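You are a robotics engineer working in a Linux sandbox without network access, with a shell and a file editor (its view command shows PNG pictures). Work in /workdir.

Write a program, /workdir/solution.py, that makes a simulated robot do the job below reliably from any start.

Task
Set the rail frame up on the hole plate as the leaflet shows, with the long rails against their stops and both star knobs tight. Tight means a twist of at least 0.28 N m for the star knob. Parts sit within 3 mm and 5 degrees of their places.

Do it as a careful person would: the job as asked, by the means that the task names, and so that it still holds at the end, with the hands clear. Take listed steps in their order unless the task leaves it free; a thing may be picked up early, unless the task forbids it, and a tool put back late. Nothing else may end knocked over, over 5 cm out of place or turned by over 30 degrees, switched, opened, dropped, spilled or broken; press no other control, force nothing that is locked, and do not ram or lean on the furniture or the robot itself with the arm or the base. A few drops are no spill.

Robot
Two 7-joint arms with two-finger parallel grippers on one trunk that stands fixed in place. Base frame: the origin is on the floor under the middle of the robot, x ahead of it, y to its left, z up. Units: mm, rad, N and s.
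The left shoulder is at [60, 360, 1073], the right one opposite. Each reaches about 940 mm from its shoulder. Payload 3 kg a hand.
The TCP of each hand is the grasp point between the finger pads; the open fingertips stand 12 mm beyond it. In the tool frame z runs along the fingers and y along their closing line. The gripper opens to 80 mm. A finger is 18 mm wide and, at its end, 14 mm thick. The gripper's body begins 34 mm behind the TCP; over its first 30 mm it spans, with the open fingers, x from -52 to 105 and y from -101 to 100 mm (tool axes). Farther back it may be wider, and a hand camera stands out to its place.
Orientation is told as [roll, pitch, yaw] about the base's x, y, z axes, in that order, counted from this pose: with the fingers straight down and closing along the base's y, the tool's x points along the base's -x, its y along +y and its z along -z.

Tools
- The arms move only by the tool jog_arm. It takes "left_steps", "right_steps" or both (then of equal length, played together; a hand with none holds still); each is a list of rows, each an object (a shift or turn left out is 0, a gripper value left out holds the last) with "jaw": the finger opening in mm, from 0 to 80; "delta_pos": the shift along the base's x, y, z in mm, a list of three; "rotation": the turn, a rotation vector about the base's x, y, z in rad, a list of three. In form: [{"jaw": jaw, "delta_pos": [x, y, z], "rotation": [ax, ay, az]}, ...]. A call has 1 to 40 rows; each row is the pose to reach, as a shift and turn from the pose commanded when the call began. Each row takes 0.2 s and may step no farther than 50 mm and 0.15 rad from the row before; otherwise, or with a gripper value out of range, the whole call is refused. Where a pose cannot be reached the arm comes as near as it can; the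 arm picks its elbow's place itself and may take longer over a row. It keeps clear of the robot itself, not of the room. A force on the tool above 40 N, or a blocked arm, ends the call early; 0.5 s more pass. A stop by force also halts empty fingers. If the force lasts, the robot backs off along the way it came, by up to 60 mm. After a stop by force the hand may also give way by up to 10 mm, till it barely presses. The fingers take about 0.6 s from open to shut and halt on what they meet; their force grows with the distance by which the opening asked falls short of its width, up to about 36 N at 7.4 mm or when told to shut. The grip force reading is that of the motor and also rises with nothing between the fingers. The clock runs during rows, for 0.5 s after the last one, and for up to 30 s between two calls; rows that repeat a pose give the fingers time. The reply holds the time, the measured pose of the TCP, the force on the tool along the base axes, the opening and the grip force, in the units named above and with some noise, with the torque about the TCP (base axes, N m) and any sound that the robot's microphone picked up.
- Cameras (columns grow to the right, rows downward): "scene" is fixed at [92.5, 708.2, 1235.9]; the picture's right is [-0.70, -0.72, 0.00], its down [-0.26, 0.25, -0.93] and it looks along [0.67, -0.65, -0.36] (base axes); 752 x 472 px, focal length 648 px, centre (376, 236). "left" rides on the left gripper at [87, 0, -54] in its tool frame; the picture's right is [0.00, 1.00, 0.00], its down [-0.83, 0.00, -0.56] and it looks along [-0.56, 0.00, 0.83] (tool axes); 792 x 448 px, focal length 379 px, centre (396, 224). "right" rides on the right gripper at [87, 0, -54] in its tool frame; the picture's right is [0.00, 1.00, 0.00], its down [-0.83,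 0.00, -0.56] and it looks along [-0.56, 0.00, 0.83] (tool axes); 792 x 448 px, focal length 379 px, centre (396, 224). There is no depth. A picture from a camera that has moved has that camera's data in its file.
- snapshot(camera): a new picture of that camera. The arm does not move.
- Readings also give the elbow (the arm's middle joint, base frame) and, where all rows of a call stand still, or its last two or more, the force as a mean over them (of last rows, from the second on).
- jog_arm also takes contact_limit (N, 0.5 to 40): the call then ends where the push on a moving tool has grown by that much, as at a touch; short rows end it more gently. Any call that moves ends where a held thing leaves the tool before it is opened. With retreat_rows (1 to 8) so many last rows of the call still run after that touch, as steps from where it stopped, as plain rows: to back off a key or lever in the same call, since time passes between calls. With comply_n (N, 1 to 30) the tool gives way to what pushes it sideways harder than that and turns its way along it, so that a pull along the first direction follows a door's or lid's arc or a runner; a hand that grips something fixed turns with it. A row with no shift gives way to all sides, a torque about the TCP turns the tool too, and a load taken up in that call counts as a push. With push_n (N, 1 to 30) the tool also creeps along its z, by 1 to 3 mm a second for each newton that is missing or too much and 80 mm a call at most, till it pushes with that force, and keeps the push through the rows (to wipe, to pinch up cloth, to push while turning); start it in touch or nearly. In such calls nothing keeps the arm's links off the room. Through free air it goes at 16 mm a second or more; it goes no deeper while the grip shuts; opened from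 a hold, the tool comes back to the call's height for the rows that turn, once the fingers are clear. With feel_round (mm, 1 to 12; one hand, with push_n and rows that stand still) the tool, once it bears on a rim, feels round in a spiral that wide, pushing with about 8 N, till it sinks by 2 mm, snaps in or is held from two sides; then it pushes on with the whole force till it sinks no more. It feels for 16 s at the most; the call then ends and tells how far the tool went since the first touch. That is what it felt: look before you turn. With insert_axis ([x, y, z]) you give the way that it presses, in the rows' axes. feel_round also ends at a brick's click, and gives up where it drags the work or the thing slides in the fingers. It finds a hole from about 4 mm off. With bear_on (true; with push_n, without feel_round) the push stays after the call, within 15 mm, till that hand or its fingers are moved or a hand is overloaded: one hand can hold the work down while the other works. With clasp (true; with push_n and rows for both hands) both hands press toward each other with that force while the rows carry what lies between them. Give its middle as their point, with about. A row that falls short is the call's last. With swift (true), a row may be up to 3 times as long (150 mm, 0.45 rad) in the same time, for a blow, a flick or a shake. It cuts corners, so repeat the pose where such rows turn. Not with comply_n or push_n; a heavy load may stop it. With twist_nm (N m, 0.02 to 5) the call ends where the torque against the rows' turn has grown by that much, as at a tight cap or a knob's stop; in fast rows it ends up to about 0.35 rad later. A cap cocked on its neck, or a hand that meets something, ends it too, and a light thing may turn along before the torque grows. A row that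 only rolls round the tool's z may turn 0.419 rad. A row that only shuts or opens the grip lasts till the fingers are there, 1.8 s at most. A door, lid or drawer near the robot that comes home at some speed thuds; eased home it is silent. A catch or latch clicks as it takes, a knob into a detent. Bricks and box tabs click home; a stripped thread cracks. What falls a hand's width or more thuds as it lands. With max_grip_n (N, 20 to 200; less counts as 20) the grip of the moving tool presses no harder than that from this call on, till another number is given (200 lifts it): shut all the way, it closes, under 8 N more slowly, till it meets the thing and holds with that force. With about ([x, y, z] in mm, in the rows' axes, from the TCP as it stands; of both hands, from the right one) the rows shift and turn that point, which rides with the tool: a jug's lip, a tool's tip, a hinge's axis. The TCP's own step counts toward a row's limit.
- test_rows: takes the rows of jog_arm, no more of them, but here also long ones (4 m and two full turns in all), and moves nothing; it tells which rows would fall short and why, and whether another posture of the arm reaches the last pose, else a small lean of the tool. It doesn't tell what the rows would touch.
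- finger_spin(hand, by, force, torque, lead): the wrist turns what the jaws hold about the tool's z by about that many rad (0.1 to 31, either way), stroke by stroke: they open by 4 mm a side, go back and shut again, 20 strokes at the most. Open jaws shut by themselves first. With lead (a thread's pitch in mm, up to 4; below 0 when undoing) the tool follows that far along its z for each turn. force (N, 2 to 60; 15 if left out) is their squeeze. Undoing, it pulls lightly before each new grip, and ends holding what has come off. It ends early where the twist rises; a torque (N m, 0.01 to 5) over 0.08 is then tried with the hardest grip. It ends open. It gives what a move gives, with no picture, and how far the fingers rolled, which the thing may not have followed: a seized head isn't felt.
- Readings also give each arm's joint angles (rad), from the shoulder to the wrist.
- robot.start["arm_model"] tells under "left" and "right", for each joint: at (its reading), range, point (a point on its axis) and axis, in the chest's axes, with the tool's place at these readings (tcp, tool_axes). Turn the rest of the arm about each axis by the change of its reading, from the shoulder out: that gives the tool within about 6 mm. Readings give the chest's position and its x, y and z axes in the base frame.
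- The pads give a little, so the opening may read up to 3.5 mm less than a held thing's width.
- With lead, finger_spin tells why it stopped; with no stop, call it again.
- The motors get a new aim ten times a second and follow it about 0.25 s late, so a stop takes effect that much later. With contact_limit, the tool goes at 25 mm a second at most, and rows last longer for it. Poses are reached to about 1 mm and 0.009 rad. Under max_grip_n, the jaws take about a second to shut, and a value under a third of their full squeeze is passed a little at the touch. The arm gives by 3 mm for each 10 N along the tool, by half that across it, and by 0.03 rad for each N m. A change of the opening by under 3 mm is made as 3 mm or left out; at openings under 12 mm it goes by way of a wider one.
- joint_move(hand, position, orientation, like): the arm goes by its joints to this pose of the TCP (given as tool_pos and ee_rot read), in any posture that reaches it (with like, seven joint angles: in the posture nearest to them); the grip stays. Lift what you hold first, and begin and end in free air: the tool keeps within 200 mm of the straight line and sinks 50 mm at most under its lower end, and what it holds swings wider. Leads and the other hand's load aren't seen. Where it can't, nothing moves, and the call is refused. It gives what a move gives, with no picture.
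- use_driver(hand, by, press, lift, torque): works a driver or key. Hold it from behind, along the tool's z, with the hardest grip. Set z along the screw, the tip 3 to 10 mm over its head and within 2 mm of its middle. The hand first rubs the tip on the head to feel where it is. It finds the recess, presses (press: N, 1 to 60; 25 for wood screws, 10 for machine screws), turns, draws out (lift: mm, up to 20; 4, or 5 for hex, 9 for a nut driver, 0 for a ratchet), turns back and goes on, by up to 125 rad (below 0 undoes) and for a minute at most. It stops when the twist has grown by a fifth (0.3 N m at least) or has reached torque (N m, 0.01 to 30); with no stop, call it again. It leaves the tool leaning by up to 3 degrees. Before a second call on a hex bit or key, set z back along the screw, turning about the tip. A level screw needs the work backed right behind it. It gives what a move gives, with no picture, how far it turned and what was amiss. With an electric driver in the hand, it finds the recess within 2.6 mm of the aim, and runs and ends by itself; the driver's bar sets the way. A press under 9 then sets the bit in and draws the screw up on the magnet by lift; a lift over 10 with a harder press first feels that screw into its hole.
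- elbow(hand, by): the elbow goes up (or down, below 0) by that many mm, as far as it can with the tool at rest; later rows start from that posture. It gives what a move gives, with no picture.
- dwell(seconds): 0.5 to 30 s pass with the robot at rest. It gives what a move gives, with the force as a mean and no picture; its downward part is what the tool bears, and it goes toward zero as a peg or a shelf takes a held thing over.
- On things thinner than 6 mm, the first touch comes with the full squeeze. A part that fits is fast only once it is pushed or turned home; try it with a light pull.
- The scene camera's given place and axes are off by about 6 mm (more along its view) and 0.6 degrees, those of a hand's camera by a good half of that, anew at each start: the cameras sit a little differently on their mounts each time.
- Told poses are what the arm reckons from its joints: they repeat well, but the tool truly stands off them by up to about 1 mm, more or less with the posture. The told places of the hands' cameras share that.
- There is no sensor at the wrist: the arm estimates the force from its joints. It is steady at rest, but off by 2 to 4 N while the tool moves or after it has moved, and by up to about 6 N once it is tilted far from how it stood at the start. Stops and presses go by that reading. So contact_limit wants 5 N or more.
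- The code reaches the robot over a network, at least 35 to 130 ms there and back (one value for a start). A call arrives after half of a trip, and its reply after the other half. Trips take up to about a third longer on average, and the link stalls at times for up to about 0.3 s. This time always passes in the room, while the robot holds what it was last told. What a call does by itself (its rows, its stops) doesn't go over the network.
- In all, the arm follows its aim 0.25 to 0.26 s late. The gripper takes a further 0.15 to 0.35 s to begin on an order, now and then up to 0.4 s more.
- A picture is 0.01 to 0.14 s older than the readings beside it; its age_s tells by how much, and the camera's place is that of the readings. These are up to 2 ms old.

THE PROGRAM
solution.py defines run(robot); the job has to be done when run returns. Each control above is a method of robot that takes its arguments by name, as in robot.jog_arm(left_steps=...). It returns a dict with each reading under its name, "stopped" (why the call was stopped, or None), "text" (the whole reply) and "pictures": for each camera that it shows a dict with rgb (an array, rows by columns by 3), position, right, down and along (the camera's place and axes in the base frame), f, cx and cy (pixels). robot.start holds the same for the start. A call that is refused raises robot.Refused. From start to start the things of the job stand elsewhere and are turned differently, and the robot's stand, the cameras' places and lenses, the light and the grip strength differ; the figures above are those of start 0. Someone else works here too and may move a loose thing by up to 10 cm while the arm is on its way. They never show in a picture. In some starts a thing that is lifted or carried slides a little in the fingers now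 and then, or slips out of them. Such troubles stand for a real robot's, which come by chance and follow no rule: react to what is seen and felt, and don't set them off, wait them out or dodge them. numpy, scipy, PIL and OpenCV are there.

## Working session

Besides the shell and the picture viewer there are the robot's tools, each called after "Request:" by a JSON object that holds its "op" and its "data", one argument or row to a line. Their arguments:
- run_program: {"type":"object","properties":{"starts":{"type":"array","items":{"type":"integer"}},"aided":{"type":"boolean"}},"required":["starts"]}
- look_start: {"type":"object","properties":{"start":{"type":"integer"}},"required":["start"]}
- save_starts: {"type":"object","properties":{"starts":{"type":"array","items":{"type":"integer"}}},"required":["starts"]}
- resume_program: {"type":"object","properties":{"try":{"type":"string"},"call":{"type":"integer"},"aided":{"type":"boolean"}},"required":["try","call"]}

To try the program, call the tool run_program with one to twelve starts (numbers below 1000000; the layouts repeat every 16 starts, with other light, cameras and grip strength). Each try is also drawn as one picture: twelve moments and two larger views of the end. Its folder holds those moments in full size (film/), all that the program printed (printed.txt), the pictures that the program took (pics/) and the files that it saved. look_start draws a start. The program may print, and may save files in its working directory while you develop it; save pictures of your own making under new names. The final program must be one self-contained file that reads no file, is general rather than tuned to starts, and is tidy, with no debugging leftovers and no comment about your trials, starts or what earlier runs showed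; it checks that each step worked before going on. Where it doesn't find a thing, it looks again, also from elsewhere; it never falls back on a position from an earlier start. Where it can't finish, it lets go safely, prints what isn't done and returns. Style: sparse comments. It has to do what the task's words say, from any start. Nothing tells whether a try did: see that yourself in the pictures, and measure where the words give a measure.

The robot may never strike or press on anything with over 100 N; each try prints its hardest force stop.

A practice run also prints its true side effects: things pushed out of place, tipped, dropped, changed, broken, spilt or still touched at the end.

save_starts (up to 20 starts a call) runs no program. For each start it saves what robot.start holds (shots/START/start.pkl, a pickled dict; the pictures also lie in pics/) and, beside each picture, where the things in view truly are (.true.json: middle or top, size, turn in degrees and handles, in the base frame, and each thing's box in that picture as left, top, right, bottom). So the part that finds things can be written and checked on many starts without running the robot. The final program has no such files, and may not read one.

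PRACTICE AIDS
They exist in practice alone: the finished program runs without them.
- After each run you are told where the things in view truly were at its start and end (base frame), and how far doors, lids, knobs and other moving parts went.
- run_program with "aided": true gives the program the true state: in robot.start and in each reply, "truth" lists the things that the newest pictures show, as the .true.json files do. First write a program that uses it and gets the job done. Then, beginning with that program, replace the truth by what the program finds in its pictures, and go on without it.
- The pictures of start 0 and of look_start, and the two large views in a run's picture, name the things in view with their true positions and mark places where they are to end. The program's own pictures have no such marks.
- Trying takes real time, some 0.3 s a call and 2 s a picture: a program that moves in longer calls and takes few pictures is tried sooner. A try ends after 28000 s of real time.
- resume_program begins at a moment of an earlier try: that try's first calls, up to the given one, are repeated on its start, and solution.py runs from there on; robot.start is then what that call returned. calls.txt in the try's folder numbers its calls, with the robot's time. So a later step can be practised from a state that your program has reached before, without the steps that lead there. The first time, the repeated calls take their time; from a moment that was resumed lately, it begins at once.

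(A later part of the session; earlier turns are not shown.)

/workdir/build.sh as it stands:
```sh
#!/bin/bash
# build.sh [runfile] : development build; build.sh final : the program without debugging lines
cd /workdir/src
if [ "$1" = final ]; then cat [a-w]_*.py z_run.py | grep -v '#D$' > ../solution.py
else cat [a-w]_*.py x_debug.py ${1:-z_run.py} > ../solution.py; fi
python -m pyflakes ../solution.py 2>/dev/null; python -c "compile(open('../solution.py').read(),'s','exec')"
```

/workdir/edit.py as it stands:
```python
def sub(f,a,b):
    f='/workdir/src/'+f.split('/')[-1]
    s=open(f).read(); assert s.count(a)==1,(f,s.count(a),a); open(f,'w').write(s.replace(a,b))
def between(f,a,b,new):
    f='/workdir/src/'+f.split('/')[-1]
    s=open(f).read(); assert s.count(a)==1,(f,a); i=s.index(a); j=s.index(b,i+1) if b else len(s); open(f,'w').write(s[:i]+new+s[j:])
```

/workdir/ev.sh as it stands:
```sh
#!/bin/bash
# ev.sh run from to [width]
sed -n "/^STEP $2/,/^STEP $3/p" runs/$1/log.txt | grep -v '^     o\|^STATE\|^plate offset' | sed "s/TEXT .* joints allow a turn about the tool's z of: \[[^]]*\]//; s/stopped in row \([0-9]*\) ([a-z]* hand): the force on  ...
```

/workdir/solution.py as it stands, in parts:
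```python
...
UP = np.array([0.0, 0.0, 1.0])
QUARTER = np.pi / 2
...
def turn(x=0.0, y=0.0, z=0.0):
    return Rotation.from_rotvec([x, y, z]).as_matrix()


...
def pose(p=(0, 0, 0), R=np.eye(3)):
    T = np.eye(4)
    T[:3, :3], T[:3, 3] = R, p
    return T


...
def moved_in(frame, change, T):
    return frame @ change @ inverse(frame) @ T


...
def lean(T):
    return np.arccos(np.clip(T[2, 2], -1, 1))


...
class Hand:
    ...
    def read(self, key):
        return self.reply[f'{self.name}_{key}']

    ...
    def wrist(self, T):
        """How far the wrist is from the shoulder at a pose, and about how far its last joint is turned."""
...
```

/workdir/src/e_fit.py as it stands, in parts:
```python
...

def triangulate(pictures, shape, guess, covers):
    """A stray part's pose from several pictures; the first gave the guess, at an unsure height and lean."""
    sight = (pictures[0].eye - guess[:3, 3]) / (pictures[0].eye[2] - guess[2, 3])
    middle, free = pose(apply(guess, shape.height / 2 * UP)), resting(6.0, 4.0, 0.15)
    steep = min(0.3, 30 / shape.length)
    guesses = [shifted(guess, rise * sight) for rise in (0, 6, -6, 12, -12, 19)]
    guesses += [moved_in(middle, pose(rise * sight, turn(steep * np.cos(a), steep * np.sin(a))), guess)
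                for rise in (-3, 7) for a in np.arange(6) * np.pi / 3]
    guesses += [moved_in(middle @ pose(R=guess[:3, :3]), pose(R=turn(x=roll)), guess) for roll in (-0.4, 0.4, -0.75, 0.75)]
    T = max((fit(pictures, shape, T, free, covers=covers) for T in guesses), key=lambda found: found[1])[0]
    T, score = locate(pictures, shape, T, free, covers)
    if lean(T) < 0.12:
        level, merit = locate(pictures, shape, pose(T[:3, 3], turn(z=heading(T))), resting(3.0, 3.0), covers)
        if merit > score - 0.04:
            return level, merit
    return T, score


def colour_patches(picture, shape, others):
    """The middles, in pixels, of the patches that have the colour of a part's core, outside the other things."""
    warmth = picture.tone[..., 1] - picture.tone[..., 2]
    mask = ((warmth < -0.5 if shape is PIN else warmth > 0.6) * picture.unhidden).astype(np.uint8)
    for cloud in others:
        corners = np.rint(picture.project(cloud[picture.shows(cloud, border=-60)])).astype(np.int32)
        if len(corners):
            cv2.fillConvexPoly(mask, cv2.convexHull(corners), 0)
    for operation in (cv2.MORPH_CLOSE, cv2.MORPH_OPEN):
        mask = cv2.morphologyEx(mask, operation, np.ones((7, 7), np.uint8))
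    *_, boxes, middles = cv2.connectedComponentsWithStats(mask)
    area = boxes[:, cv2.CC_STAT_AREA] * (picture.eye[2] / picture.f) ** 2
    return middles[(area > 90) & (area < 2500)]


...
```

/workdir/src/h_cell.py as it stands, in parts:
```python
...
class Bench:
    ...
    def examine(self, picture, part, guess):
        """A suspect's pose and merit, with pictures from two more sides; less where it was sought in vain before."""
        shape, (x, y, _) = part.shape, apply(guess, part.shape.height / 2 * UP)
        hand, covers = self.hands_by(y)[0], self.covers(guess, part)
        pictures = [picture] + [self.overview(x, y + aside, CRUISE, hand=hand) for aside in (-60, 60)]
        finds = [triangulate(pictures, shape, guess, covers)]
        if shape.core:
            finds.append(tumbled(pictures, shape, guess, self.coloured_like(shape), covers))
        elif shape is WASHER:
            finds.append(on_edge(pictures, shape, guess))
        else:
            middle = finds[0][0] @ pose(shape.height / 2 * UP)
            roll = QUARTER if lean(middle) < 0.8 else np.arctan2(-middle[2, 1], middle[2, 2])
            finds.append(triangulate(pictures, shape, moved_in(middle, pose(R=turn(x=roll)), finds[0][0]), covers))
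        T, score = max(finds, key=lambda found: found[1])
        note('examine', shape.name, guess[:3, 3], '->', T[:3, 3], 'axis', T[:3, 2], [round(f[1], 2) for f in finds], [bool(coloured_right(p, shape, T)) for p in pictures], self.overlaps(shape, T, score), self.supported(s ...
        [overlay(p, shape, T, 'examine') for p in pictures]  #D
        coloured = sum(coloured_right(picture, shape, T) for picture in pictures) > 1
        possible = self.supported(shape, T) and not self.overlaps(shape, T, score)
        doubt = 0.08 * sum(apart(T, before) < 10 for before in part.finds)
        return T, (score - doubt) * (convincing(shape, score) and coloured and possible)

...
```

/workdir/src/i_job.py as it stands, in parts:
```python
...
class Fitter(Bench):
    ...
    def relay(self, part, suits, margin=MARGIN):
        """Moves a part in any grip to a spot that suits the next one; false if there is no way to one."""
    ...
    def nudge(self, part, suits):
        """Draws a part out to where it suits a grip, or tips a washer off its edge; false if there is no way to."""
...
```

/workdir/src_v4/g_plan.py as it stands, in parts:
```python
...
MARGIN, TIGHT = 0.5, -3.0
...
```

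```bash
cd /workdir && cat > tmp/e.py <<'EOF'
import sys; sys.path.insert(0,'/workdir')
from edit import *
sub('h_cell.py',"""        else:
            middle = finds[0][0] @ pose(shape.height / 2 * UP)
            roll = QUARTER if lean(middle) < 0.8 else np.arctan2(-middle[2, 1], middle[2, 2])
            finds.append(triangulate(pictures, shape, moved_in(middle, pose(R=turn(x=roll)), finds[0][0]), covers))
""","""        elif finds[0][1] < 0.6:
            finds.append(triangulate(pictures, shape, rolled_over(shape, finds[0][0]), covers))
""")
sub('e_fit.py',"""def colour_patches(""","""def rolled_over(shape, T):
    \"\"\"A block laid on its side if it is upright, else set upright, about the same middle.\"\"\"
    roll = QUARTER if lean(T) < 0.8 else np.arctan2(-T[2, 1], T[2, 2])
    return moved_in(T @ pose(shape.height / 2 * UP), pose(R=turn(x=roll)), T)


def colour_patches(""")
EOF
python tmp/e.py; ./build.sh final; awk 'length>120{print NR": "length": "$0}' solution.py; wc solution.py; python -m pycodestyle --max-line-length=120 solution.py 2>&1 | head -30; python -m pyflakes solution.py; grep -n '#' solution.py
```

```text
555: 123:     guesses += [moved_in(middle @ pose(R=guess[:3, :3]), pose(R=turn(x=roll)), guess) for roll in (-0.4, 0.4, -0.75, 0.75)]
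1011: 121:                 total = cost + abs(yaw) + z / 50 + sum(0.3 * (hand.wrist(P)[1] - 0.85) ** 2 for hand, P in tools.items())
1345: 122:                 if not (self.relay(part, plan_from) or self.nudge(part, plan_from) or self.relay(part, plan_from, TIGHT)):
 1761 10743 86226 solution.py
python3.13: No module named pycodestyle
30:# ---------------------------------------------------------------- poses
103:# ---------------------------------------------------------------- shapes
266:# ---------------------------------------------------------------- pictures
348:# ---------------------------------------------------------------- the plate
456:# ---------------------------------------------------------------- finding parts
728:# ---------------------------------------------------------------- the hands
902:# ---------------------------------------------------------------- grips
945:# A fallen part is taken so that its usual grip stays free for the other hand.
956:# Further grips, good enough to move a part from an awkward spot to a better one.
970:# The gap in mm that a hand keeps from other things. Its model is generous, so at a pinch it may feel its way closer.
1017:# ---------------------------------------------------------------- knowing where things are
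1231:# ---------------------------------------------------------------- moving a part
1233:# Shifts along the pads, for a part that does not go in where it was seen to fit.
1526:# ---------------------------------------------------------------- the job
python3.13: No module named pyflakes
```

```bash
cd /workdir && cat > lint.py <<'EOF'
import ast,builtins,collections,sys
src=open('solution.py').read();t=ast.parse(src)
loads=collections.Counter()
for n in ast.walk(t):
    if isinstance(n,ast.Name) and isinstance(n.ctx,ast.Load): loads[n.id]+=1
    if isinstance(n,ast.Attribute) and isinstance(n.ctx,ast.Load): loads[n.attr]+=1
defined=set(dir(builtins))
for n in ast.walk(t):
    if isinstance(n,(ast.FunctionDef,ast.ClassDef)):
        defined.add(n.name)
        if not loads[n.name] and not n.name.startswith('__') and n.name!='run': print('unused def',n.name)
    if isinstance(n,ast.Attribute) and isinstance(n.ctx,ast.Store) and not loads[n.attr]: print('unused attr',n.attr,n.lineno)
    if isinstance(n,ast.Name) and isinstance(n.ctx,ast.Store):
        defined.add(n.id)
        if not loads[n.id] and n.id!='_': print('unused name',n.id,n.lineno)
    if isinstance(n,ast.arg): defined.add(n.arg)
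    if isinstance(n,ast.ExceptHandler) and n.name: defined.add(n.name)
    if isinstance(n,(ast.Import,ast.ImportFrom)):
        for a in n.names:
            defined.add(a.asname or a.name)
            if not loads[a.asname or a.name]: print('unused import',a.name)
for n in ast.walk(t):
    if isinstance(n,ast.Name) and n.id not in defined: print('UNDEFINED',n.id,n.lineno)
    if isinstance(n,ast.FunctionDef):
        l={m.id for m in ast.walk(n) if isinstance(m,ast.Name) and isinstance(m.ctx,ast.Load)}
        for m in ast.walk(n):
            if isinstance(m,ast.Name) and isinstance(m.ctx,ast.Store) and m.id not in l and m.id!='_': print('local unused',n.name,m.id,m.lineno)
        for a in n.args.args:
            if a.arg not in l and a.arg!='self': print('arg unused',n.name,a.arg)
L=src.split('\n')
for i,l in enumerate(L):
    if len(l)>120: print('long',i+1)
    if l!=l.rstrip(): print('trailing',i+1)
    if i>2 and not l and not L[i-1] and not L[i-2] and i<len(L)-1: print('blank3',i+1)
    if l.startswith(('def ','class ')) and (L[i-1] or L[i-2]) and not L[i-2].startswith('# ---'): print('spacing',i+1)
    if l.startswith('# ---') and (L[i-1] or L[i-2]): print('spacing',i+1)
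EOF
cat > tmp/e.py <<'EOF'
import sys; sys.path.insert(0,'/workdir')
from edit import *
sub('e_fit.py',"""    guesses += [moved_in(middle @ pose(R=guess[:3, :3]), pose(R=turn(x=roll)), guess) for roll in (-0.4, 0.4, -0.75, 0.75)]
""","""    guesses += [rolled(shape, guess, roll) for roll in (-0.4, 0.4, -0.75, 0.75)]
""")
between('e_fit.py',"def rolled_over(","def colour_patches(","")
sub('e_fit.py',"def triangulate(","""def rolled(shape, T, angle):
    return moved_in(T @ pose(shape.height / 2 * UP), pose(R=turn(x=angle)), T)


def rolled_over(shape, T):
    \"\"\"A block laid on its side if it is upright, else set upright.\"\"\"
    return rolled(shape, T, QUARTER if lean(T) < 0.8 else np.arctan2(-T[2, 1], T[2, 2]))


def triangulate(""")
sub('g_plan.py',"""                total = cost + abs(yaw) + z / 50 + sum(0.3 * (hand.wrist(P)[1] - 0.85) ** 2 for hand, P in tools.items())
""","""                twist = sum((hand.wrist(P)[1] - 0.85) ** 2 for hand, P in tools.items())
                total = cost + abs(yaw) + z / 50 + 0.3 * twist
""")
sub('i_job.py',"""                if not (self.relay(part, plan_from) or self.nudge(part, plan_from) or self.relay(part, plan_from, TIGHT)):
""","""                helped = self.relay(part, plan_from) or self.nudge(part, plan_from)
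                if not (helped or self.relay(part, plan_from, TIGHT)):
""")
EOF
python tmp/e.py; ./build.sh final; python lint.py
```

```text
arg unused flanks eye
```

```bash
cd /workdir && ./build.sh && rm -rf src_v5 && cp -r src src_v5
```

```text
(no output)
```

Request:
{"op": "run_program", "data": {
  "starts": [332,333,334,335,336,337,338,339,340,341,342,343]
}}

```text
start 332: the program ran to its end; ended at 1278 s after 496 calls; force stops 0; side effects: none; picture: runs/023_start332/film.png
truly, at the start (base frame, mm): stop pin middle [694.0, 285.0, 775.0], turned -77.0 degrees; stop pin middle [705.0, 236.0, 775.0], turned -77.0 degrees; stop pin middle [742.0, 296.0, 775.0], turned -77.0 degrees; stop pin middle [754.0, 247.0, 775.0], turned -77.0 degrees; stop pin middle [791.0, 307.0, 775.0], turned -77.0 degrees; stop pin middle [802.0, 259.0, 775.0], turned -77.0 degrees; earth post middle [851.0, 270.0, 778.0], turned -77.0 degrees; long frame rail middle [627.0, 182.0, 755.0], turned -88.0 degrees; short frame rail middle [675.0, -283.0, 755.0], turned -5.0 degrees; clamp bar middle [812.0, -392.0, 756.0], turned 1.0 degrees; thrust washer middle [677.0, -393.0, 754.0], turned -89.0 degrees; long frame rail middle [577.0, -198.0, 755.0], turned -91.0 degrees; short frame rail middle [792.0, -275.0, 755.0], turned 16.0 degrees; clamp bar middle [813.0, -447.0, 756.0], turned 1.0 degrees; thrust washer middle [678.0, -448.0, 754.0], turned -89.0 degrees; star knob middle [687.0, 394.0, 757.0], turned -76.0 degrees
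truly, at the end (base frame, mm): stop pin middle [880.0, 105.0, 777.0], turned -144.0 degrees; stop pin middle [680.0, -145.0, 777.0], turned -99.0 degrees; stop pin middle [680.0, 105.0, 777.0], turned -144.0 degrees; stop pin middle [830.0, 155.0, 777.0], turned -86.0 degrees; stop pin middle [730.0, 155.0, 777.0], turned -134.0 degrees; stop pin middle [880.0, -145.0, 777.0], turned -111.0 degrees; earth post middle [780.0, -196.0, 780.0], turned -125.0 degrees; long frame rail middle [712.0, -20.0, 783.0], turned -90.0 degrees; short frame rail middle [780.0, 55.0, 783.0], turned 0.0 degrees; clamp bar middle [779.0, 55.0, 804.0], turned 0.0 degrees; thrust washer middle [780.0, 55.0, 814.0], turned -78.0 degrees; long frame rail middle [848.0, -20.0, 783.0], turned 90.0 degrees; short frame rail middle [780.0, -95.0, 783.0], turned 0.0 degrees; clamp bar middle [781.0, -95.0, 804.0], turned 0.0 degrees; thrust washer middle [780.0, -95.0, 814.0], turned -71.0 degrees; star knob middle [780.0, 55.0, 835.0], turned -150.0 degrees
The rail frame is set up, and both star knobs are tight.

start 333: the program ran to its end; ended at 1313 s after 488 calls; force stops 0; side effects: none; picture: runs/023_start333/film.png
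truly, at the start (base frame, mm): stop pin middle [687.0, 294.0, 775.0], turned -89.0 degrees; stop pin middle [688.0, 244.0, 775.0], turned -89.0 degrees; stop pin middle [737.0, 295.0, 775.0], turned -89.0 degrees; stop pin middle [738.0, 245.0, 775.0], turned -89.0 degrees; stop pin middle [787.0, 297.0, 775.0], turned -89.0 degrees; stop pin middle [788.0, 247.0, 775.0], turned -89.0 degrees; earth post middle [838.0, 248.0, 778.0], turned -89.0 degrees; long frame rail middle [595.0, 167.0, 755.0], turned -85.0 degrees; short frame rail middle [701.0, -263.0, 755.0], turned -3.0 degrees; clamp bar middle [836.0, -425.0, 756.0], turned -26.0 degrees; thrust washer middle [714.0, -366.0, 754.0], turned -116.0 degrees; long frame rail middle [599.0, -202.0, 755.0], turned -91.0 degrees; short frame rail middle [850.0, -282.0, 755.0], turned 15.0 degrees; clamp bar middle [812.0, -475.0, 756.0], turned -26.0 degrees; thrust washer middle [690.0, -416.0, 754.0], turned -116.0 degrees; star knob middle [647.0, 423.0, 757.0], turned -72.0 degrees
truly, at the end (base frame, mm): stop pin middle [880.0, 105.0, 777.0], turned -146.0 degrees; stop pin middle [680.0, -145.0, 777.0], turned -107.0 degrees; stop pin middle [680.0, 105.0, 777.0], turned -146.0 degrees; stop pin middle [830.0, 155.0, 777.0], turned -98.0 degrees; stop pin middle [730.0, 155.0, 777.0], turned -136.0 degrees; stop pin middle [880.0, -145.0, 777.0], turned -124.0 degrees; long frame rail middle [712.0, -20.0, 783.0], turned -90.0 degrees; short frame rail middle [779.0, 55.0, 783.0], turned -180.0 degrees; clamp bar middle [779.0, -96.0, 804.0], turned 0.0 degrees; thrust washer middle [780.0, -95.0, 814.0], turned -97.0 degrees; long frame rail middle [848.0, -19.0, 783.0], turned 90.0 degrees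; short frame rail middle [780.0, -95.0, 783.0], turned 0.0 degrees; clamp bar middle [780.0, 55.0, 804.0], turned 0.0 degrees; thrust washer middle [780.0, 54.0, 814.0], turned -86.0 degrees; star knob middle [780.0, 55.0, 835.0], turned -151.0 degrees; star knob middle [780.0, -95.0, 835.0], turned -178.0 degrees
The rail frame is set up, and both star knobs are tight.

start 334: the program ran to its end; ended at 1233 s after 488 calls; force stops 0; side effects: none; picture: runs/023_start334/film.png
truly, at the start (base frame, mm): stop pin middle [688.0, 310.0, 775.0], turned -85.0 degrees; stop pin middle [693.0, 260.0, 775.0], turned -85.0 degrees; stop pin middle [738.0, 314.0, 775.0], turned -85.0 degrees; stop pin middle [743.0, 265.0, 775.0], turned -85.0 degrees; stop pin middle [788.0, 319.0, 775.0], turned -85.0 degrees; stop pin middle [792.0, 269.0, 775.0], turned -85.0 degrees; earth post middle [842.0, 274.0, 778.0], turned -85.0 degrees; long frame rail middle [582.0, 190.0, 755.0], turned -86.0 degrees; short frame rail middle [696.0, -296.0, 755.0], turned 1.0 degrees; clamp bar middle [843.0, -404.0, 756.0], turned -19.0 degrees; thrust washer middle [715.0, -361.0, 754.0], turned -109.0 degrees; long frame rail middle [591.0, -242.0, 755.0], turned -97.0 degrees; short frame rail middle [860.0, -261.0, 755.0], turned -26.0 degrees; clamp bar middle [826.0, -456.0, 756.0], turned -19.0 degrees; thrust washer middle [698.0, -413.0, 754.0], turned -109.0 degrees; star knob middle [707.0, 430.0, 757.0], turned -97.0 degrees
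truly, at the end (base frame, mm): stop pin middle [880.0, 105.0, 777.0], turned -142.0 degrees; stop pin middle [680.0, -145.0, 777.0], turned -109.0 degrees; stop pin middle [680.0, 105.0, 777.0], turned -89.0 degrees; stop pin middle [830.0, 155.0, 777.0], turned -94.0 degrees; stop pin middle [730.0, 155.0, 777.0], turned -133.0 degrees; stop pin middle [880.0, -145.0, 777.0], turned -129.0 degrees; long frame rail middle [712.0, -19.0, 783.0], turned -90.0 degrees; short frame rail middle [780.0, 55.0, 783.0], turned 0.0 degrees; clamp bar middle [780.0, -94.0, 804.0], turned 0.0 degrees; thrust washer middle [780.0, -95.0, 814.0], turned -97.0 degrees; long frame rail middle [848.0, -19.0, 783.0], turned 90.0 degrees; short frame rail middle [779.0, -95.0, 783.0], turned 0.0 degrees; clamp bar middle [780.0, 55.0, 804.0], turned 0.0 degrees; star knob middle [780.0, 55.0, 835.0], turned -179.0 degrees; star knob middle [780.0, -95.0, 835.0], turned -180.0 degrees; pin block middle [765.0, 292.0, 753.0], turned -85.0 degrees
The rail frame is set up, and both star knobs are tight.

start 335: the program ran to its end; ended at 1258 s after 503 calls; force stops 0; side effects: none; picture: runs/023_start335/film.png
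truly, at the start (base frame, mm): stop pin middle [746.0, 322.0, 775.0], turned -104.0 degrees; stop pin middle [734.0, 274.0, 775.0], turned -104.0 degrees; stop pin middle [795.0, 310.0, 775.0], turned -104.0 degrees; stop pin middle [782.0, 261.0, 775.0], turned -104.0 degrees; stop pin middle [843.0, 297.0, 775.0], turned -104.0 degrees; stop pin middle [831.0, 249.0, 775.0], turned -104.0 degrees; earth post middle [879.0, 236.0, 778.0], turned -104.0 degrees; long frame rail middle [571.0, 136.0, 755.0], turned -91.0 degrees; short frame rail middle [707.0, -288.0, 755.0], turned 6.0 degrees; clamp bar middle [834.0, -393.0, 756.0], turned 20.0 degrees; thrust washer middle [707.0, -439.0, 754.0], turned -70.0 degrees; long frame rail middle [596.0, -217.0, 755.0], turned -83.0 degrees; short frame rail middle [828.0, -285.0, 755.0], turned 20.0 degrees; clamp bar middle [853.0, -445.0, 756.0], turned 20.0 degrees; thrust washer middle [726.0, -491.0, 754.0], turned -70.0 degrees; star knob middle [744.0, 421.0, 757.0], turned -102.0 degrees
truly, at the end (base frame, mm): stop pin middle [680.0, -145.0, 777.0], turned -133.0 degrees; stop pin middle [880.0, 105.0, 777.0], turned -144.0 degrees; stop pin middle [830.0, 155.0, 777.0], turned -113.0 degrees; stop pin middle [680.0, 105.0, 777.0], turned -109.0 degrees; stop pin middle [880.0, -145.0, 777.0], turned -146.0 degrees; stop pin middle [730.0, 155.0, 777.0], turned -103.0 degrees; earth post middle [780.0, -195.0, 780.0], turned -152.0 degrees; long frame rail middle [712.0, -20.0, 783.0], turned 90.0 degrees; short frame rail middle [780.0, 55.0, 783.0], turned 0.0 degrees; clamp bar middle [781.0, 55.0, 804.0], turned 0.0 degrees; thrust washer middle [780.0, 55.0, 814.0], turned -38.0 degrees; long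 frame rail middle [848.0, -20.0, 783.0], turned 90.0 degrees; short frame rail middle [780.0, -95.0, 783.0], turned 0.0 degrees; clamp bar middle [780.0, -95.0, 804.0], turned 0.0 degrees; thrust washer middle [780.0, -95.0, 814.0], turned -44.0 degrees; star knob middle [780.0, 55.0, 835.0], turned 179.0 degrees
Setback: the clamp bar slipped out of the fingers.
The rail frame is set up, and both star knobs are tight.

start 336: the program ran to its end; ended at 1315 s after 519 calls; force stops 0; side effects: none; picture: runs/023_start336/film.png
truly, at the start (base frame, mm): stop pin middle [709.0, 314.0, 775.0], turned -92.0 degrees; stop pin middle [708.0, 264.0, 775.0], turned -92.0 degrees; stop pin middle [759.0, 312.0, 775.0], turned -92.0 degrees; stop pin middle [758.0, 262.0, 775.0], turned -92.0 degrees; stop pin middle [809.0, 310.0, 775.0], turned -92.0 degrees; stop pin middle [808.0, 260.0, 775.0], turned -92.0 degrees; earth post middle [858.0, 259.0, 778.0], turned -92.0 degrees; long frame rail middle [575.0, 163.0, 755.0], turned -91.0 degrees; short frame rail middle [697.0, -326.0, 755.0], turned 2.0 degrees; clamp bar middle [806.0, -411.0, 756.0], turned -7.0 degrees; thrust washer middle [672.0, -394.0, 754.0], turned -97.0 degrees; long frame rail middle [594.0, -245.0, 755.0], turned -86.0 degrees; short frame rail middle [830.0, -296.0, 755.0], turned 20.0 degrees; clamp bar middle [799.0, -466.0, 756.0], turned -7.0 degrees; thrust washer middle [665.0, -449.0, 754.0], turned -97.0 degrees; star knob middle [743.0, 386.0, 757.0], turned -96.0 degrees
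truly, at the end (base frame, mm): stop pin middle [679.0, -146.0, 777.0], turned -124.0 degrees; stop pin middle [880.0, 105.0, 777.0], turned -114.0 degrees; stop pin middle [830.0, 155.0, 777.0], turned -101.0 degrees; stop pin middle [680.0, 105.0, 777.0], turned -109.0 degrees; stop pin middle [880.0, -146.0, 777.0], turned -125.0 degrees; stop pin middle [730.0, 155.0, 777.0], turned -102.0 degrees; earth post middle [780.0, -195.0, 780.0], turned -140.0 degrees; long frame rail middle [712.0, -19.0, 783.0], turned -90.0 degrees; short frame rail middle [779.0, 54.0, 783.0], turned 0.0 degrees; clamp bar middle [779.0, -95.0, 804.0], turned 0.0 degrees; thrust washer middle [780.0, -96.0, 814.0], turned -76.0 degrees; long frame rail middle [848.0, -19.0, 783.0], turned 90.0 degrees; short frame rail middle [780.0, -95.0, 783.0], turned 0.0 degrees; clamp bar middle [780.0, 54.0, 804.0], turned 0.0 degrees; thrust washer middle [780.0, 54.0, 814.0], turned -70.0 degrees; star knob middle [780.0, 55.0, 835.0], turned 153.0 degrees
Setback: the long rail stuck on its way.
Setback: the star knob slipped out of the fingers.
The rail frame is set up, and both star knobs are tight.

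start 337: the program ran to its end; ended at 1447 s after 578 calls; force stops 0; side effects: none; picture: runs/023_start337/film.png
truly, at the start (base frame, mm): stop pin middle [726.0, 282.0, 775.0], turned -84.0 degrees; stop pin middle [732.0, 233.0, 775.0], turned -84.0 degrees; stop pin middle [776.0, 288.0, 775.0], turned -84.0 degrees; stop pin middle [781.0, 238.0, 775.0], turned -84.0 degrees; stop pin middle [826.0, 293.0, 775.0], turned -84.0 degrees; stop pin middle [831.0, 243.0, 775.0], turned -84.0 degrees; earth post middle [881.0, 249.0, 778.0], turned -84.0 degrees; long frame rail middle [622.0, 153.0, 755.0], turned -89.0 degrees; short frame rail middle [676.0, -299.0, 755.0], turned -2.0 degrees; clamp bar middle [810.0, -372.0, 756.0], turned 3.0 degrees; thrust washer middle [675.0, -379.0, 754.0], turned -87.0 degrees; long frame rail middle [584.0, -207.0, 755.0], turned -93.0 degrees; short frame rail middle [853.0, -250.0, 755.0], turned -13.0 degrees; clamp bar middle [813.0, -427.0, 756.0], turned 3.0 degrees; thrust washer middle [678.0, -434.0, 754.0], turned -87.0 degrees; star knob middle [611.0, 371.0, 757.0], turned -54.0 degrees
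truly, at the end (base frame, mm): stop pin middle [880.0, 105.0, 777.0], turned -94.0 degrees; stop pin middle [679.0, -145.0, 777.0], turned -101.0 degrees; stop pin middle [680.0, 105.0, 777.0], turned -90.0 degrees; stop pin middle [830.0, 155.0, 777.0], turned -93.0 degrees; stop pin middle [730.0, 155.0, 777.0], turned -83.0 degrees; stop pin middle [880.0, -145.0, 777.0], turned 80.0 degrees; earth post middle [780.0, -195.0, 780.0], turned -132.0 degrees; long frame rail middle [712.0, -19.0, 783.0], turned -90.0 degrees; short frame rail middle [780.0, 54.0, 783.0], turned 0.0 degrees; clamp bar middle [780.0, 54.0, 804.0], turned 0.0 degrees; thrust washer middle [780.0, 54.0, 814.0], turned -48.0 degrees; long frame rail middle [848.0, -19.0, 783.0], turned 90.0 degrees; short frame rail middle [779.0, -96.0, 783.0], turned 0.0 degrees; clamp bar middle [779.0, -96.0, 804.0], turned 0.0 degrees; thrust washer middle [780.0, -95.0, 814.0], turned -67.0 degrees; star knob middle [780.0, 55.0, 835.0], turned -123.0 degrees
Setback: the stop pin slipped out of the fingers.
Setback: the short rail slipped out of the fingers.
Setback: the long rail could not be gripped at its end.
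Setback: the long rail slipped out of the fingers.
The rail frame is set up, and both star knobs are tight.

start 338: the program ran to its end; ended at 1365 s after 537 calls; force stops 0; side effects: none; picture: runs/023_start338/film.png
truly, at the start (base frame, mm): stop pin middle [710.0, 299.0, 775.0], turned -80.0 degrees; stop pin middle [718.0, 249.0, 775.0], turned -80.0 degrees; stop pin middle [759.0, 307.0, 775.0], turned -80.0 degrees; stop pin middle [767.0, 258.0, 775.0], turned -80.0 degrees; stop pin middle [808.0, 315.0, 775.0], turned -80.0 degrees; stop pin middle [817.0, 266.0, 775.0], turned -80.0 degrees; earth post middle [866.0, 274.0, 778.0], turned -80.0 degrees; long frame rail middle [592.0, 179.0, 755.0], turned -94.0 degrees; short frame rail middle [700.0, -264.0, 755.0], turned 8.0 degrees; clamp bar middle [863.0, -393.0, 756.0], turned 2.0 degrees; thrust washer middle [728.0, -398.0, 754.0], turned -88.0 degrees; long frame rail middle [610.0, -197.0, 755.0], turned -89.0 degrees; short frame rail middle [820.0, -331.0, 755.0], turned 1.0 degrees; clamp bar middle [865.0, -448.0, 756.0], turned 2.0 degrees; thrust washer middle [730.0, -453.0, 754.0], turned -88.0 degrees; star knob middle [743.0, 390.0, 757.0], turned -88.0 degrees
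truly, at the end (base frame, mm): stop pin middle [880.0, 105.0, 777.0], turned -91.0 degrees; stop pin middle [679.0, -146.0, 777.0], turned -124.0 degrees; stop pin middle [680.0, 105.0, 777.0], turned -92.0 degrees; stop pin middle [830.0, 155.0, 777.0], turned -89.0 degrees; stop pin middle [730.0, 155.0, 777.0], turned -82.0 degrees; stop pin middle [880.0, -145.0, 777.0], turned -120.0 degrees; earth post middle [780.0, -195.0, 780.0], turned -128.0 degrees; long frame rail middle [712.0, -20.0, 783.0], turned -90.0 degrees; short frame rail middle [780.0, 54.0, 783.0], turned 0.0 degrees; clamp bar middle [780.0, 55.0, 804.0], turned 0.0 degrees; long frame rail middle [848.0, -20.0, 783.0], turned -90.0 degrees; short frame rail middle [780.0, -95.0, 783.0], turned 0.0 degrees; clamp bar middle [780.0, -95.0, 804.0], turned 0.0 degrees; thrust washer middle [780.0, -96.0, 814.0], turned -22.0 degrees; star knob middle [780.0, 55.0, 835.0], turned -151.0 degrees; star knob middle [780.0, -95.0, 835.0], turned -56.0 degrees
Setback: the stop pin slipped out of the fingers.
Setback: the long rail slipped out of the fingers.
Setback: the washer slipped out of the fingers.
The rail frame is set up, and both star knobs are tight.

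start 339: the program ran to its end; ended at 1251 s after 509 calls; force stops 0; side effects: none; picture: runs/023_start339/film.png
truly, at the start (base frame, mm): stop pin middle [717.0, 270.0, 775.0], turned -74.0 degrees; stop pin middle [731.0, 222.0, 775.0], turned -74.0 degrees; stop pin middle [765.0, 283.0, 775.0], turned -74.0 degrees; stop pin middle [779.0, 235.0, 775.0], turned -74.0 degrees; stop pin middle [813.0, 297.0, 775.0], turned -74.0 degrees; stop pin middle [827.0, 249.0, 775.0], turned -74.0 degrees; earth post middle [875.0, 263.0, 778.0], turned -74.0 degrees; long frame rail middle [586.0, 195.0, 755.0], turned -93.0 degrees; short frame rail middle [686.0, -298.0, 755.0], turned -19.0 degrees; clamp bar middle [846.0, -402.0, 756.0], turned 4.0 degrees; thrust washer middle [712.0, -411.0, 754.0], turned -86.0 degrees; long frame rail middle [592.0, -220.0, 755.0], turned -91.0 degrees; short frame rail middle [827.0, -315.0, 755.0], turned -9.0 degrees; clamp bar middle [850.0, -457.0, 756.0], turned 4.0 degrees; thrust washer middle [715.0, -466.0, 754.0], turned -86.0 degrees; star knob middle [705.0, 394.0, 757.0], turned -100.0 degrees
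truly, at the end (base frame, mm): stop pin middle [880.0, 105.0, 777.0], turned -66.0 degrees; stop pin middle [680.0, -146.0, 777.0], turned -98.0 degrees; stop pin middle [680.0, 105.0, 777.0], turned -66.0 degrees; stop pin middle [830.0, 155.0, 777.0], turned -82.0 degrees; stop pin middle [730.0, 155.0, 777.0], turned -56.0 degrees; stop pin middle [880.0, -145.0, 777.0], turned -112.0 degrees; long frame rail middle [712.0, -20.0, 783.0], turned -90.0 degrees; short frame rail middle [780.0, 55.0, 783.0], turned 0.0 degrees; clamp bar middle [780.0, 55.0, 804.0], turned 0.0 degrees; long frame rail middle [848.0, -19.0, 783.0], turned 90.0 degrees; short frame rail middle [780.0, -96.0, 783.0], turned 0.0 degrees; clamp bar middle [780.0, -96.0, 804.0], turned 0.0 degrees; thrust washer middle [780.0, -95.0, 814.0], turned -66.0 degrees; star knob middle [780.0, 55.0, 835.0], turned 178.0 degrees; star knob middle [780.0, -95.0, 835.0], turned -156.0 degrees; bar rest middle [809.0, -432.0, 748.0], turned -86.0 degrees
The rail frame is set up, and both star knobs are tight.

start 340: the program ran to its end; ended at 1370 s after 536 calls; force stops 0; side effects: none; picture: runs/023_start340/film.png
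truly, at the start (base frame, mm): stop pin middle [780.0, 313.0, 775.0], turned -112.0 degrees; stop pin middle [761.0, 267.0, 775.0], turned -112.0 degrees; stop pin middle [826.0, 295.0, 775.0], turned -112.0 degrees; stop pin middle [808.0, 248.0, 775.0], turned -112.0 degrees; stop pin middle [873.0, 276.0, 775.0], turned -112.0 degrees; stop pin middle [854.0, 229.0, 775.0], turned -112.0 degrees; earth post middle [900.0, 211.0, 778.0], turned -112.0 degrees; long frame rail middle [591.0, 196.0, 755.0], turned -83.0 degrees; short frame rail middle [700.0, -248.0, 755.0], turned 0.0 degrees; clamp bar middle [834.0, -420.0, 756.0], turned -26.0 degrees; thrust washer middle [713.0, -360.0, 754.0], turned -116.0 degrees; long frame rail middle [611.0, -182.0, 755.0], turned -90.0 degrees; short frame rail middle [843.0, -258.0, 755.0], turned 23.0 degrees; clamp bar middle [810.0, -469.0, 756.0], turned -26.0 degrees; thrust washer middle [689.0, -410.0, 754.0], turned -116.0 degrees; star knob middle [681.0, 343.0, 757.0], turned -112.0 degrees
truly, at the end (base frame, mm): stop pin middle [680.0, -145.0, 777.0], turned -146.0 degrees; stop pin middle [880.0, 105.0, 777.0], turned -142.0 degrees; stop pin middle [830.0, 155.0, 777.0], turned -122.0 degrees; stop pin middle [680.0, 105.0, 777.0], turned -142.0 degrees; stop pin middle [880.0, -145.0, 777.0], turned -159.0 degrees; stop pin middle [730.0, 155.0, 777.0], turned -132.0 degrees; earth post middle [780.0, -195.0, 780.0], turned -141.0 degrees; long frame rail middle [712.0, -19.0, 783.0], turned -90.0 degrees; short frame rail middle [780.0, 54.0, 783.0], turned 0.0 degrees; clamp bar middle [779.0, -95.0, 804.0], turned -1.0 degrees; thrust washer middle [780.0, -95.0, 814.0], turned -104.0 degrees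; long frame rail middle [848.0, -19.0, 783.0], turned -90.0 degrees; short frame rail middle [780.0, -95.0, 783.0], turned 0.0 degrees; clamp bar middle [780.0, 55.0, 804.0], turned 0.0 degrees; thrust washer middle [780.0, 55.0, 814.0], turned -86.0 degrees; star knob middle [780.0, 55.0, 835.0], turned 176.0 degrees
Setback: the short rail slipped out of the fingers.
The rail frame is set up, and both star knobs are tight.

start 341: the program ran to its end; ended at 1292 s after 498 calls; force stops 0; side effects: none; picture: runs/023_start341/film.png
truly, at the start (base frame, mm): stop pin middle [722.0, 290.0, 775.0], turned -76.0 degrees; stop pin middle [734.0, 241.0, 775.0], turned -76.0 degrees; stop pin middle [771.0, 302.0, 775.0], turned -76.0 degrees; stop pin middle [783.0, 253.0, 775.0], turned -76.0 degrees; stop pin middle [820.0, 314.0, 775.0], turned -76.0 degrees; stop pin middle [831.0, 265.0, 775.0], turned -76.0 degrees; earth post middle [880.0, 277.0, 778.0], turned -76.0 degrees; long frame rail middle [633.0, 203.0, 755.0], turned -95.0 degrees; short frame rail middle [688.0, -263.0, 755.0], turned 9.0 degrees; clamp bar middle [799.0, -404.0, 756.0], turned -13.0 degrees; thrust washer middle [668.0, -373.0, 754.0], turned -103.0 degrees; long frame rail middle [584.0, -139.0, 755.0], turned -85.0 degrees; short frame rail middle [838.0, -302.0, 755.0], turned -2.0 degrees; clamp bar middle [786.0, -457.0, 756.0], turned -13.0 degrees; thrust washer middle [655.0, -426.0, 754.0], turned -103.0 degrees; star knob middle [678.0, 412.0, 757.0], turned -123.0 degrees
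truly, at the end (base frame, mm): stop pin middle [880.0, 104.0, 777.0], turned -142.0 degrees; stop pin middle [680.0, -145.0, 777.0], turned -106.0 degrees; stop pin middle [680.0, 105.0, 777.0], turned -88.0 degrees; stop pin middle [830.0, 155.0, 777.0], turned -86.0 degrees; stop pin middle [730.0, 155.0, 777.0], turned -133.0 degrees; stop pin middle [880.0, -145.0, 777.0], turned -124.0 degrees; earth post middle [780.0, -195.0, 780.0], turned -124.0 degrees; long frame rail middle [712.0, -20.0, 783.0], turned -90.0 degrees; short frame rail middle [779.0, 54.0, 783.0], turned 0.0 degrees; clamp bar middle [780.0, -95.0, 804.0], turned 0.0 degrees; thrust washer middle [780.0, -95.0, 814.0], turned -82.0 degrees; long frame rail middle [848.0, -19.0, 783.0], turned 90.0 degrees; short frame rail middle [780.0, -95.0, 783.0], turned 0.0 degrees; clamp bar middle [781.0, 55.0, 804.0], turned 0.0 degrees; thrust washer middle [780.0, 55.0, 814.0], turned -73.0 degrees; star knob middle [780.0, 55.0, 835.0], turned 159.0 degrees
The rail frame is set up, and both star knobs are tight.

start 342: the program ran to its end; ended at 1264 s after 478 calls; force stops 0; side effects: none; picture: runs/023_start342/film.png
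truly, at the start (base frame, mm): stop pin middle [735.0, 298.0, 775.0], turned -106.0 degrees; stop pin middle [721.0, 250.0, 775.0], turned -106.0 degrees; stop pin middle [783.0, 285.0, 775.0], turned -106.0 degrees; stop pin middle [770.0, 237.0, 775.0], turned -106.0 degrees; stop pin middle [831.0, 271.0, 775.0], turned -106.0 degrees; stop pin middle [818.0, 223.0, 775.0], turned -106.0 degrees; earth post middle [866.0, 210.0, 778.0], turned -106.0 degrees; long frame rail middle [604.0, 155.0, 755.0], turned -88.0 degrees; short frame rail middle [681.0, -282.0, 755.0], turned 23.0 degrees; clamp bar middle [832.0, -426.0, 756.0], turned -23.0 degrees; thrust washer middle [708.0, -373.0, 754.0], turned -113.0 degrees; long frame rail middle [577.0, -215.0, 755.0], turned -92.0 degrees; short frame rail middle [843.0, -297.0, 755.0], turned 3.0 degrees; clamp bar middle [811.0, -477.0, 756.0], turned -23.0 degrees; thrust washer middle [687.0, -424.0, 754.0], turned -113.0 degrees; star knob middle [611.0, 375.0, 757.0], turned -110.0 degrees
truly, at the end (base frame, mm): stop pin middle [680.0, -145.0, 777.0], turned -136.0 degrees; stop pin middle [880.0, 105.0, 777.0], turned -145.0 degrees; stop pin middle [830.0, 155.0, 777.0], turned -114.0 degrees; stop pin middle [680.0, 105.0, 777.0], turned -146.0 degrees; stop pin middle [880.0, -145.0, 777.0], turned -146.0 degrees; stop pin middle [730.0, 155.0, 777.0], turned -136.0 degrees; earth post middle [780.0, -195.0, 780.0], turned -154.0 degrees; long frame rail middle [712.0, -19.0, 783.0], turned -90.0 degrees; short frame rail middle [780.0, 55.0, 783.0], turned 0.0 degrees; clamp bar middle [780.0, -95.0, 804.0], turned 0.0 degrees; thrust washer middle [780.0, -95.0, 814.0], turned -93.0 degrees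; long frame rail middle [848.0, -19.0, 783.0], turned 90.0 degrees; short frame rail middle [780.0, -94.0, 783.0], turned 0.0 degrees; clamp bar middle [780.0, 55.0, 804.0], turned 0.0 degrees; star knob middle [780.0, 55.0, 835.0], turned 165.0 degrees; star knob middle [780.0, -95.0, 835.0], turned -169.0 degrees
The rail frame is set up, and both star knobs are tight.

start 343: the program ran to its end; ended at 1391 s after 548 calls; force stops 0; side effects: none; picture: runs/023_start343/film.png
truly, at the start (base frame, mm): stop pin middle [672.0, 284.0, 775.0], turned -77.0 degrees; stop pin middle [683.0, 236.0, 775.0], turned -77.0 degrees; stop pin middle [721.0, 296.0, 775.0], turned -77.0 degrees; stop pin middle [732.0, 247.0, 775.0], turned -77.0 degrees; stop pin middle [769.0, 307.0, 775.0], turned -77.0 degrees; stop pin middle [781.0, 258.0, 775.0], turned -77.0 degrees; earth post middle [829.0, 270.0, 778.0], turned -77.0 degrees; long frame rail middle [584.0, 215.0, 755.0], turned -92.0 degrees; short frame rail middle [717.0, -285.0, 755.0], turned -6.0 degrees; clamp bar middle [878.0, -371.0, 756.0], turned -4.0 degrees; thrust washer middle [744.0, -361.0, 754.0], turned -94.0 degrees; long frame rail middle [579.0, -175.0, 755.0], turned -91.0 degrees; short frame rail middle [836.0, -267.0, 755.0], turned 25.0 degrees; clamp bar middle [874.0, -425.0, 756.0], turned -4.0 degrees; thrust washer middle [740.0, -416.0, 754.0], turned -94.0 degrees; star knob middle [704.0, 403.0, 757.0], turned -92.0 degrees
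truly, at the end (base frame, mm): stop pin middle [880.0, 104.0, 777.0], turned -144.0 degrees; stop pin middle [680.0, -146.0, 777.0], turned -100.0 degrees; stop pin middle [680.0, 105.0, 777.0], turned -145.0 degrees; stop pin middle [830.0, 155.0, 777.0], turned -86.0 degrees; stop pin middle [730.0, 155.0, 777.0], turned -134.0 degrees; stop pin middle [880.0, -145.0, 777.0], turned -124.0 degrees; earth post middle [780.0, -195.0, 780.0], turned -125.0 degrees; long frame rail middle [712.0, -20.0, 783.0], turned -90.0 degrees; short frame rail middle [780.0, 55.0, 783.0], turned 0.0 degrees; clamp bar middle [780.0, -95.0, 804.0], turned 0.0 degrees; thrust washer middle [780.0, -95.0, 814.0], turned -83.0 degrees; long frame rail middle [848.0, -19.0, 783.0], turned -90.0 degrees; short frame rail middle [780.0, -96.0, 783.0], turned 0.0 degrees; clamp bar middle [780.0, 55.0, 804.0], turned 0.0 degrees; thrust washer middle [780.0, 54.0, 814.0], turned -55.0 degrees; star knob middle [780.0, 55.0, 835.0], turned 166.0 degrees
Setback: the washer does not go into its place.
The rail frame is set up, and both star knobs are tight.
```

```bash
cd /workdir; for r in runs/023_*; do echo $r $(grep '   twist' $r/log.txt | sed 's/.*, //; s/]//' | tr '\n' ' ') '|' $(grep '^knob \[' $r/log.txt | awk '{print}' | wc -l); done; ./ev.sh 023_start336 'far long' 'near long' 170 | tail -42; ls runs/023_start336 | grep -v '^o\|^state'
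```

```text
runs/023_start332 0.63 0.62 0.57 0.46 | 10
runs/023_start333 0.65 0.54 0.79 | 9
runs/023_start334 0.81 0.9 0.6 0.33 | 10
runs/023_start335 0.65 0.7 0.29 0.67 | 10
runs/023_start336 0.73 1.06 0.76 1.09 | 10
runs/023_start337 0.68 0.91 | 8
runs/023_start338 0.65 0.96 | 9
runs/023_start339 0.86 1.01 0.43 0.86 | 10
runs/023_start340 0.56 0.73 0.61 0.93 | 10
runs/023_start341 0.72 0.57 0.32 | 9
runs/023_start342 0.94 1.42 1.29 1.57 | 10
runs/023_start343 1.06 1.0 0.78 1.11 | 10
 454.9 r jog 6 c9.0 [ 63.83 -153.15 62.34] F [-0.9, -0.2, -1.5] jaw 39.7 36.8 
 457.8 r jog 11 c9.0 [ 65.02 -153.25 31.74] F [-2.0, 1.0, 2.2] jaw 39.7 36.9 
 459.2 r jog 2 [ 64.23 -152.95 30.04] F [-0.4, 1.5, 0.9] jaw 50.7 0.1 
 460.8 r jog 5 [ 64.43 -152.75 71.74] F [-0.2, -0.4, -1.5] jaw 50.7 0.0 
sits long rail [0.65 0.41 1.54] 7 0.93
 462.2 r jog 3 [ 64.53 -153.23 135.42] F [-1.4, 0.8, 0.9] jaw 50.7 0.1 
 464.6 r jog 9 [ 55.63 -303.89 70.92] F [-0.6, 1.1, 1.3] jaw 50.7 0.0 
refind long rail [ 64.14 -153.53 1.51] [-0.92 0.11 -0.03] 0.89 True
 466.4 r jog 4 c14 [ 55.3 -304. 50.15] F [-0.5, 0.1, 2.4] jaw 50.7 0.0 
 468.2 r jog 6 c9.0 [ 55.3 -304.2 29.85] F [-1.3, 0.3, 2.5] jaw 50.7 0.0 
 469.6 r jog 2 [ 55.4 -304.1 29.95] F [-1.0, -0.3, 2.7] jaw 39.7 37.2 
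 473.0 r jog 14 c9.0 [ 65.48 -244.35 30.25] F [-3.3, -1.9, 3.1] jaw 39.7 37.1 
 475.4 r jog 9 c9.0 [ 68.05 -207.46 30.45] F [-1.5, -1.0, 5.3] jaw 39.7 37.4 
 476.4 r jog 12 c9.0 [ 67.96 -204.96 30.35] F [-1.7, 1.2, 5.2] jaw 39.7 36.7 TOUCH2
 477.6 r jog 11 c9.0 [ 68.28 -200.86 30.15] F [-3.8, 2.7, 4.5] jaw 39.7 37.3 TOUCH3
 478.7 r jog 10 c9.0 [ 68.08 -200.36 30.25] F [-2.9, 2.0, 4.3] jaw 39.7 37.0 TOUCH2
 480.5 r jog 6 [ 68.11 -216.66 30.35] F [-1.1, 6.4, 8.9] jaw 39.7 37.1 
 481.7 r jog 13 c9.0 [ 67.91 -215.86 30.25] F [-1.3, 0.9, 3.4] jaw 39.7 37.2 TOUCH3
 483.5 r jog 6 [ 68.93 -233.07 30.55] F [-1.7, 4.1, 5.4] jaw 39.7 36.4 
 485.2 r jog 17 c9.0 [ 69. -217.67 30.85] F [-0.5, 1.8, 4.0] jaw 39.7 36.7 TOUCH5
 486.4 r jog 14 c9.0 [ 68.92 -214.77 30.95] F [-2.6, 1.7, 6.2] jaw 39.7 37.3 TOUCH3
 487.7 r jog 13 c9.0 [ 68.66 -206.06 30.95] F [-1.0, 3.1, 1.6] jaw 39.7 36.8 TOUCH4
 489.3 r jog 6 [ 67.7 -218.16 31.05] F [-0.4, 1.4, 1.9] jaw 39.7 37.2 
 
 491.1 r jog 12 c8 [ 67.72 -214.56 31.15] F [1.1, 1.1, -0.2] jaw 39.9 36.5 TOUCH6
 492.7 r jog 2 [ 67.21 -215.36 31.05] F [-0.4, 1.7, 0.3] jaw 50.7 0.1 
 494.3 r jog 5 [ 67.11 -215.66 72.85] F [-0.4, 1.0, 0.3] jaw 50.7 0.1 
end at [ 65.74 -63.84 2.19]
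SETBACK the long rail stuck on its way
 495.3 r jog 2 [ 66.12 -214.35 69.45] F [-0.7, 1.0, 1.3] jaw 50.7 0.0 
refind long rail [ 66.16 -64.94 0.17] [ 0.42 -1.1 0.17] 0.8 True
 497.1 r jog 4 c14 [ 66.51 -216.1 48.48] F [-1.2, -0.9, 1.0] jaw 50.7 0.1 
 498.9 r jog 6 c9.0 [ 66.71 -215.9 27.98] F [-0.4, 1.3, 2.1] jaw 50.7 0.0 
 500.8 r jog 2 [ 66.71 -215.8 27.98] F [-0.6, 0.1, 1.7] jaw 39.9 37.1 
 502.1 r jog 3 c9.0 [ 67.65 -207.51 28.28] F [-4.8, -0.3, 2.6] jaw 39.9 37.2 
 503.8 r jog 12 c9.0 [ 68.13 -189.81 28.38] F [-1.9, 2.5, 0.9] jaw 39.9 37.2 TOUCH6
 506.0 r jog 8 c9.0 [ 67.18 -157.31 28.48] F [-1.9, -0.7, 1.5] jaw 39.9 36.9 
 507.1 r jog 12 c8 [ 67.28 -156.71 28.38] F [-1.9, 0.8, 0.8] jaw 39.9 37.0 TOUCH3
 508.5 r jog 2 [ 67.28 -156.71 28.48] F [-1.3, 0.0, 1.8] jaw 50.9 0.1 
 510.1 r jog 5 [ 67.88 -157.11 70.78] F [-1.6, 0.9, -0.4] jaw 50.9 0.0 
end at [66.92 -5.76 1.06]
STEP near long rail 510
calls.txt
film
film.png
log.txt
pics
printed.txt
solution.py
```

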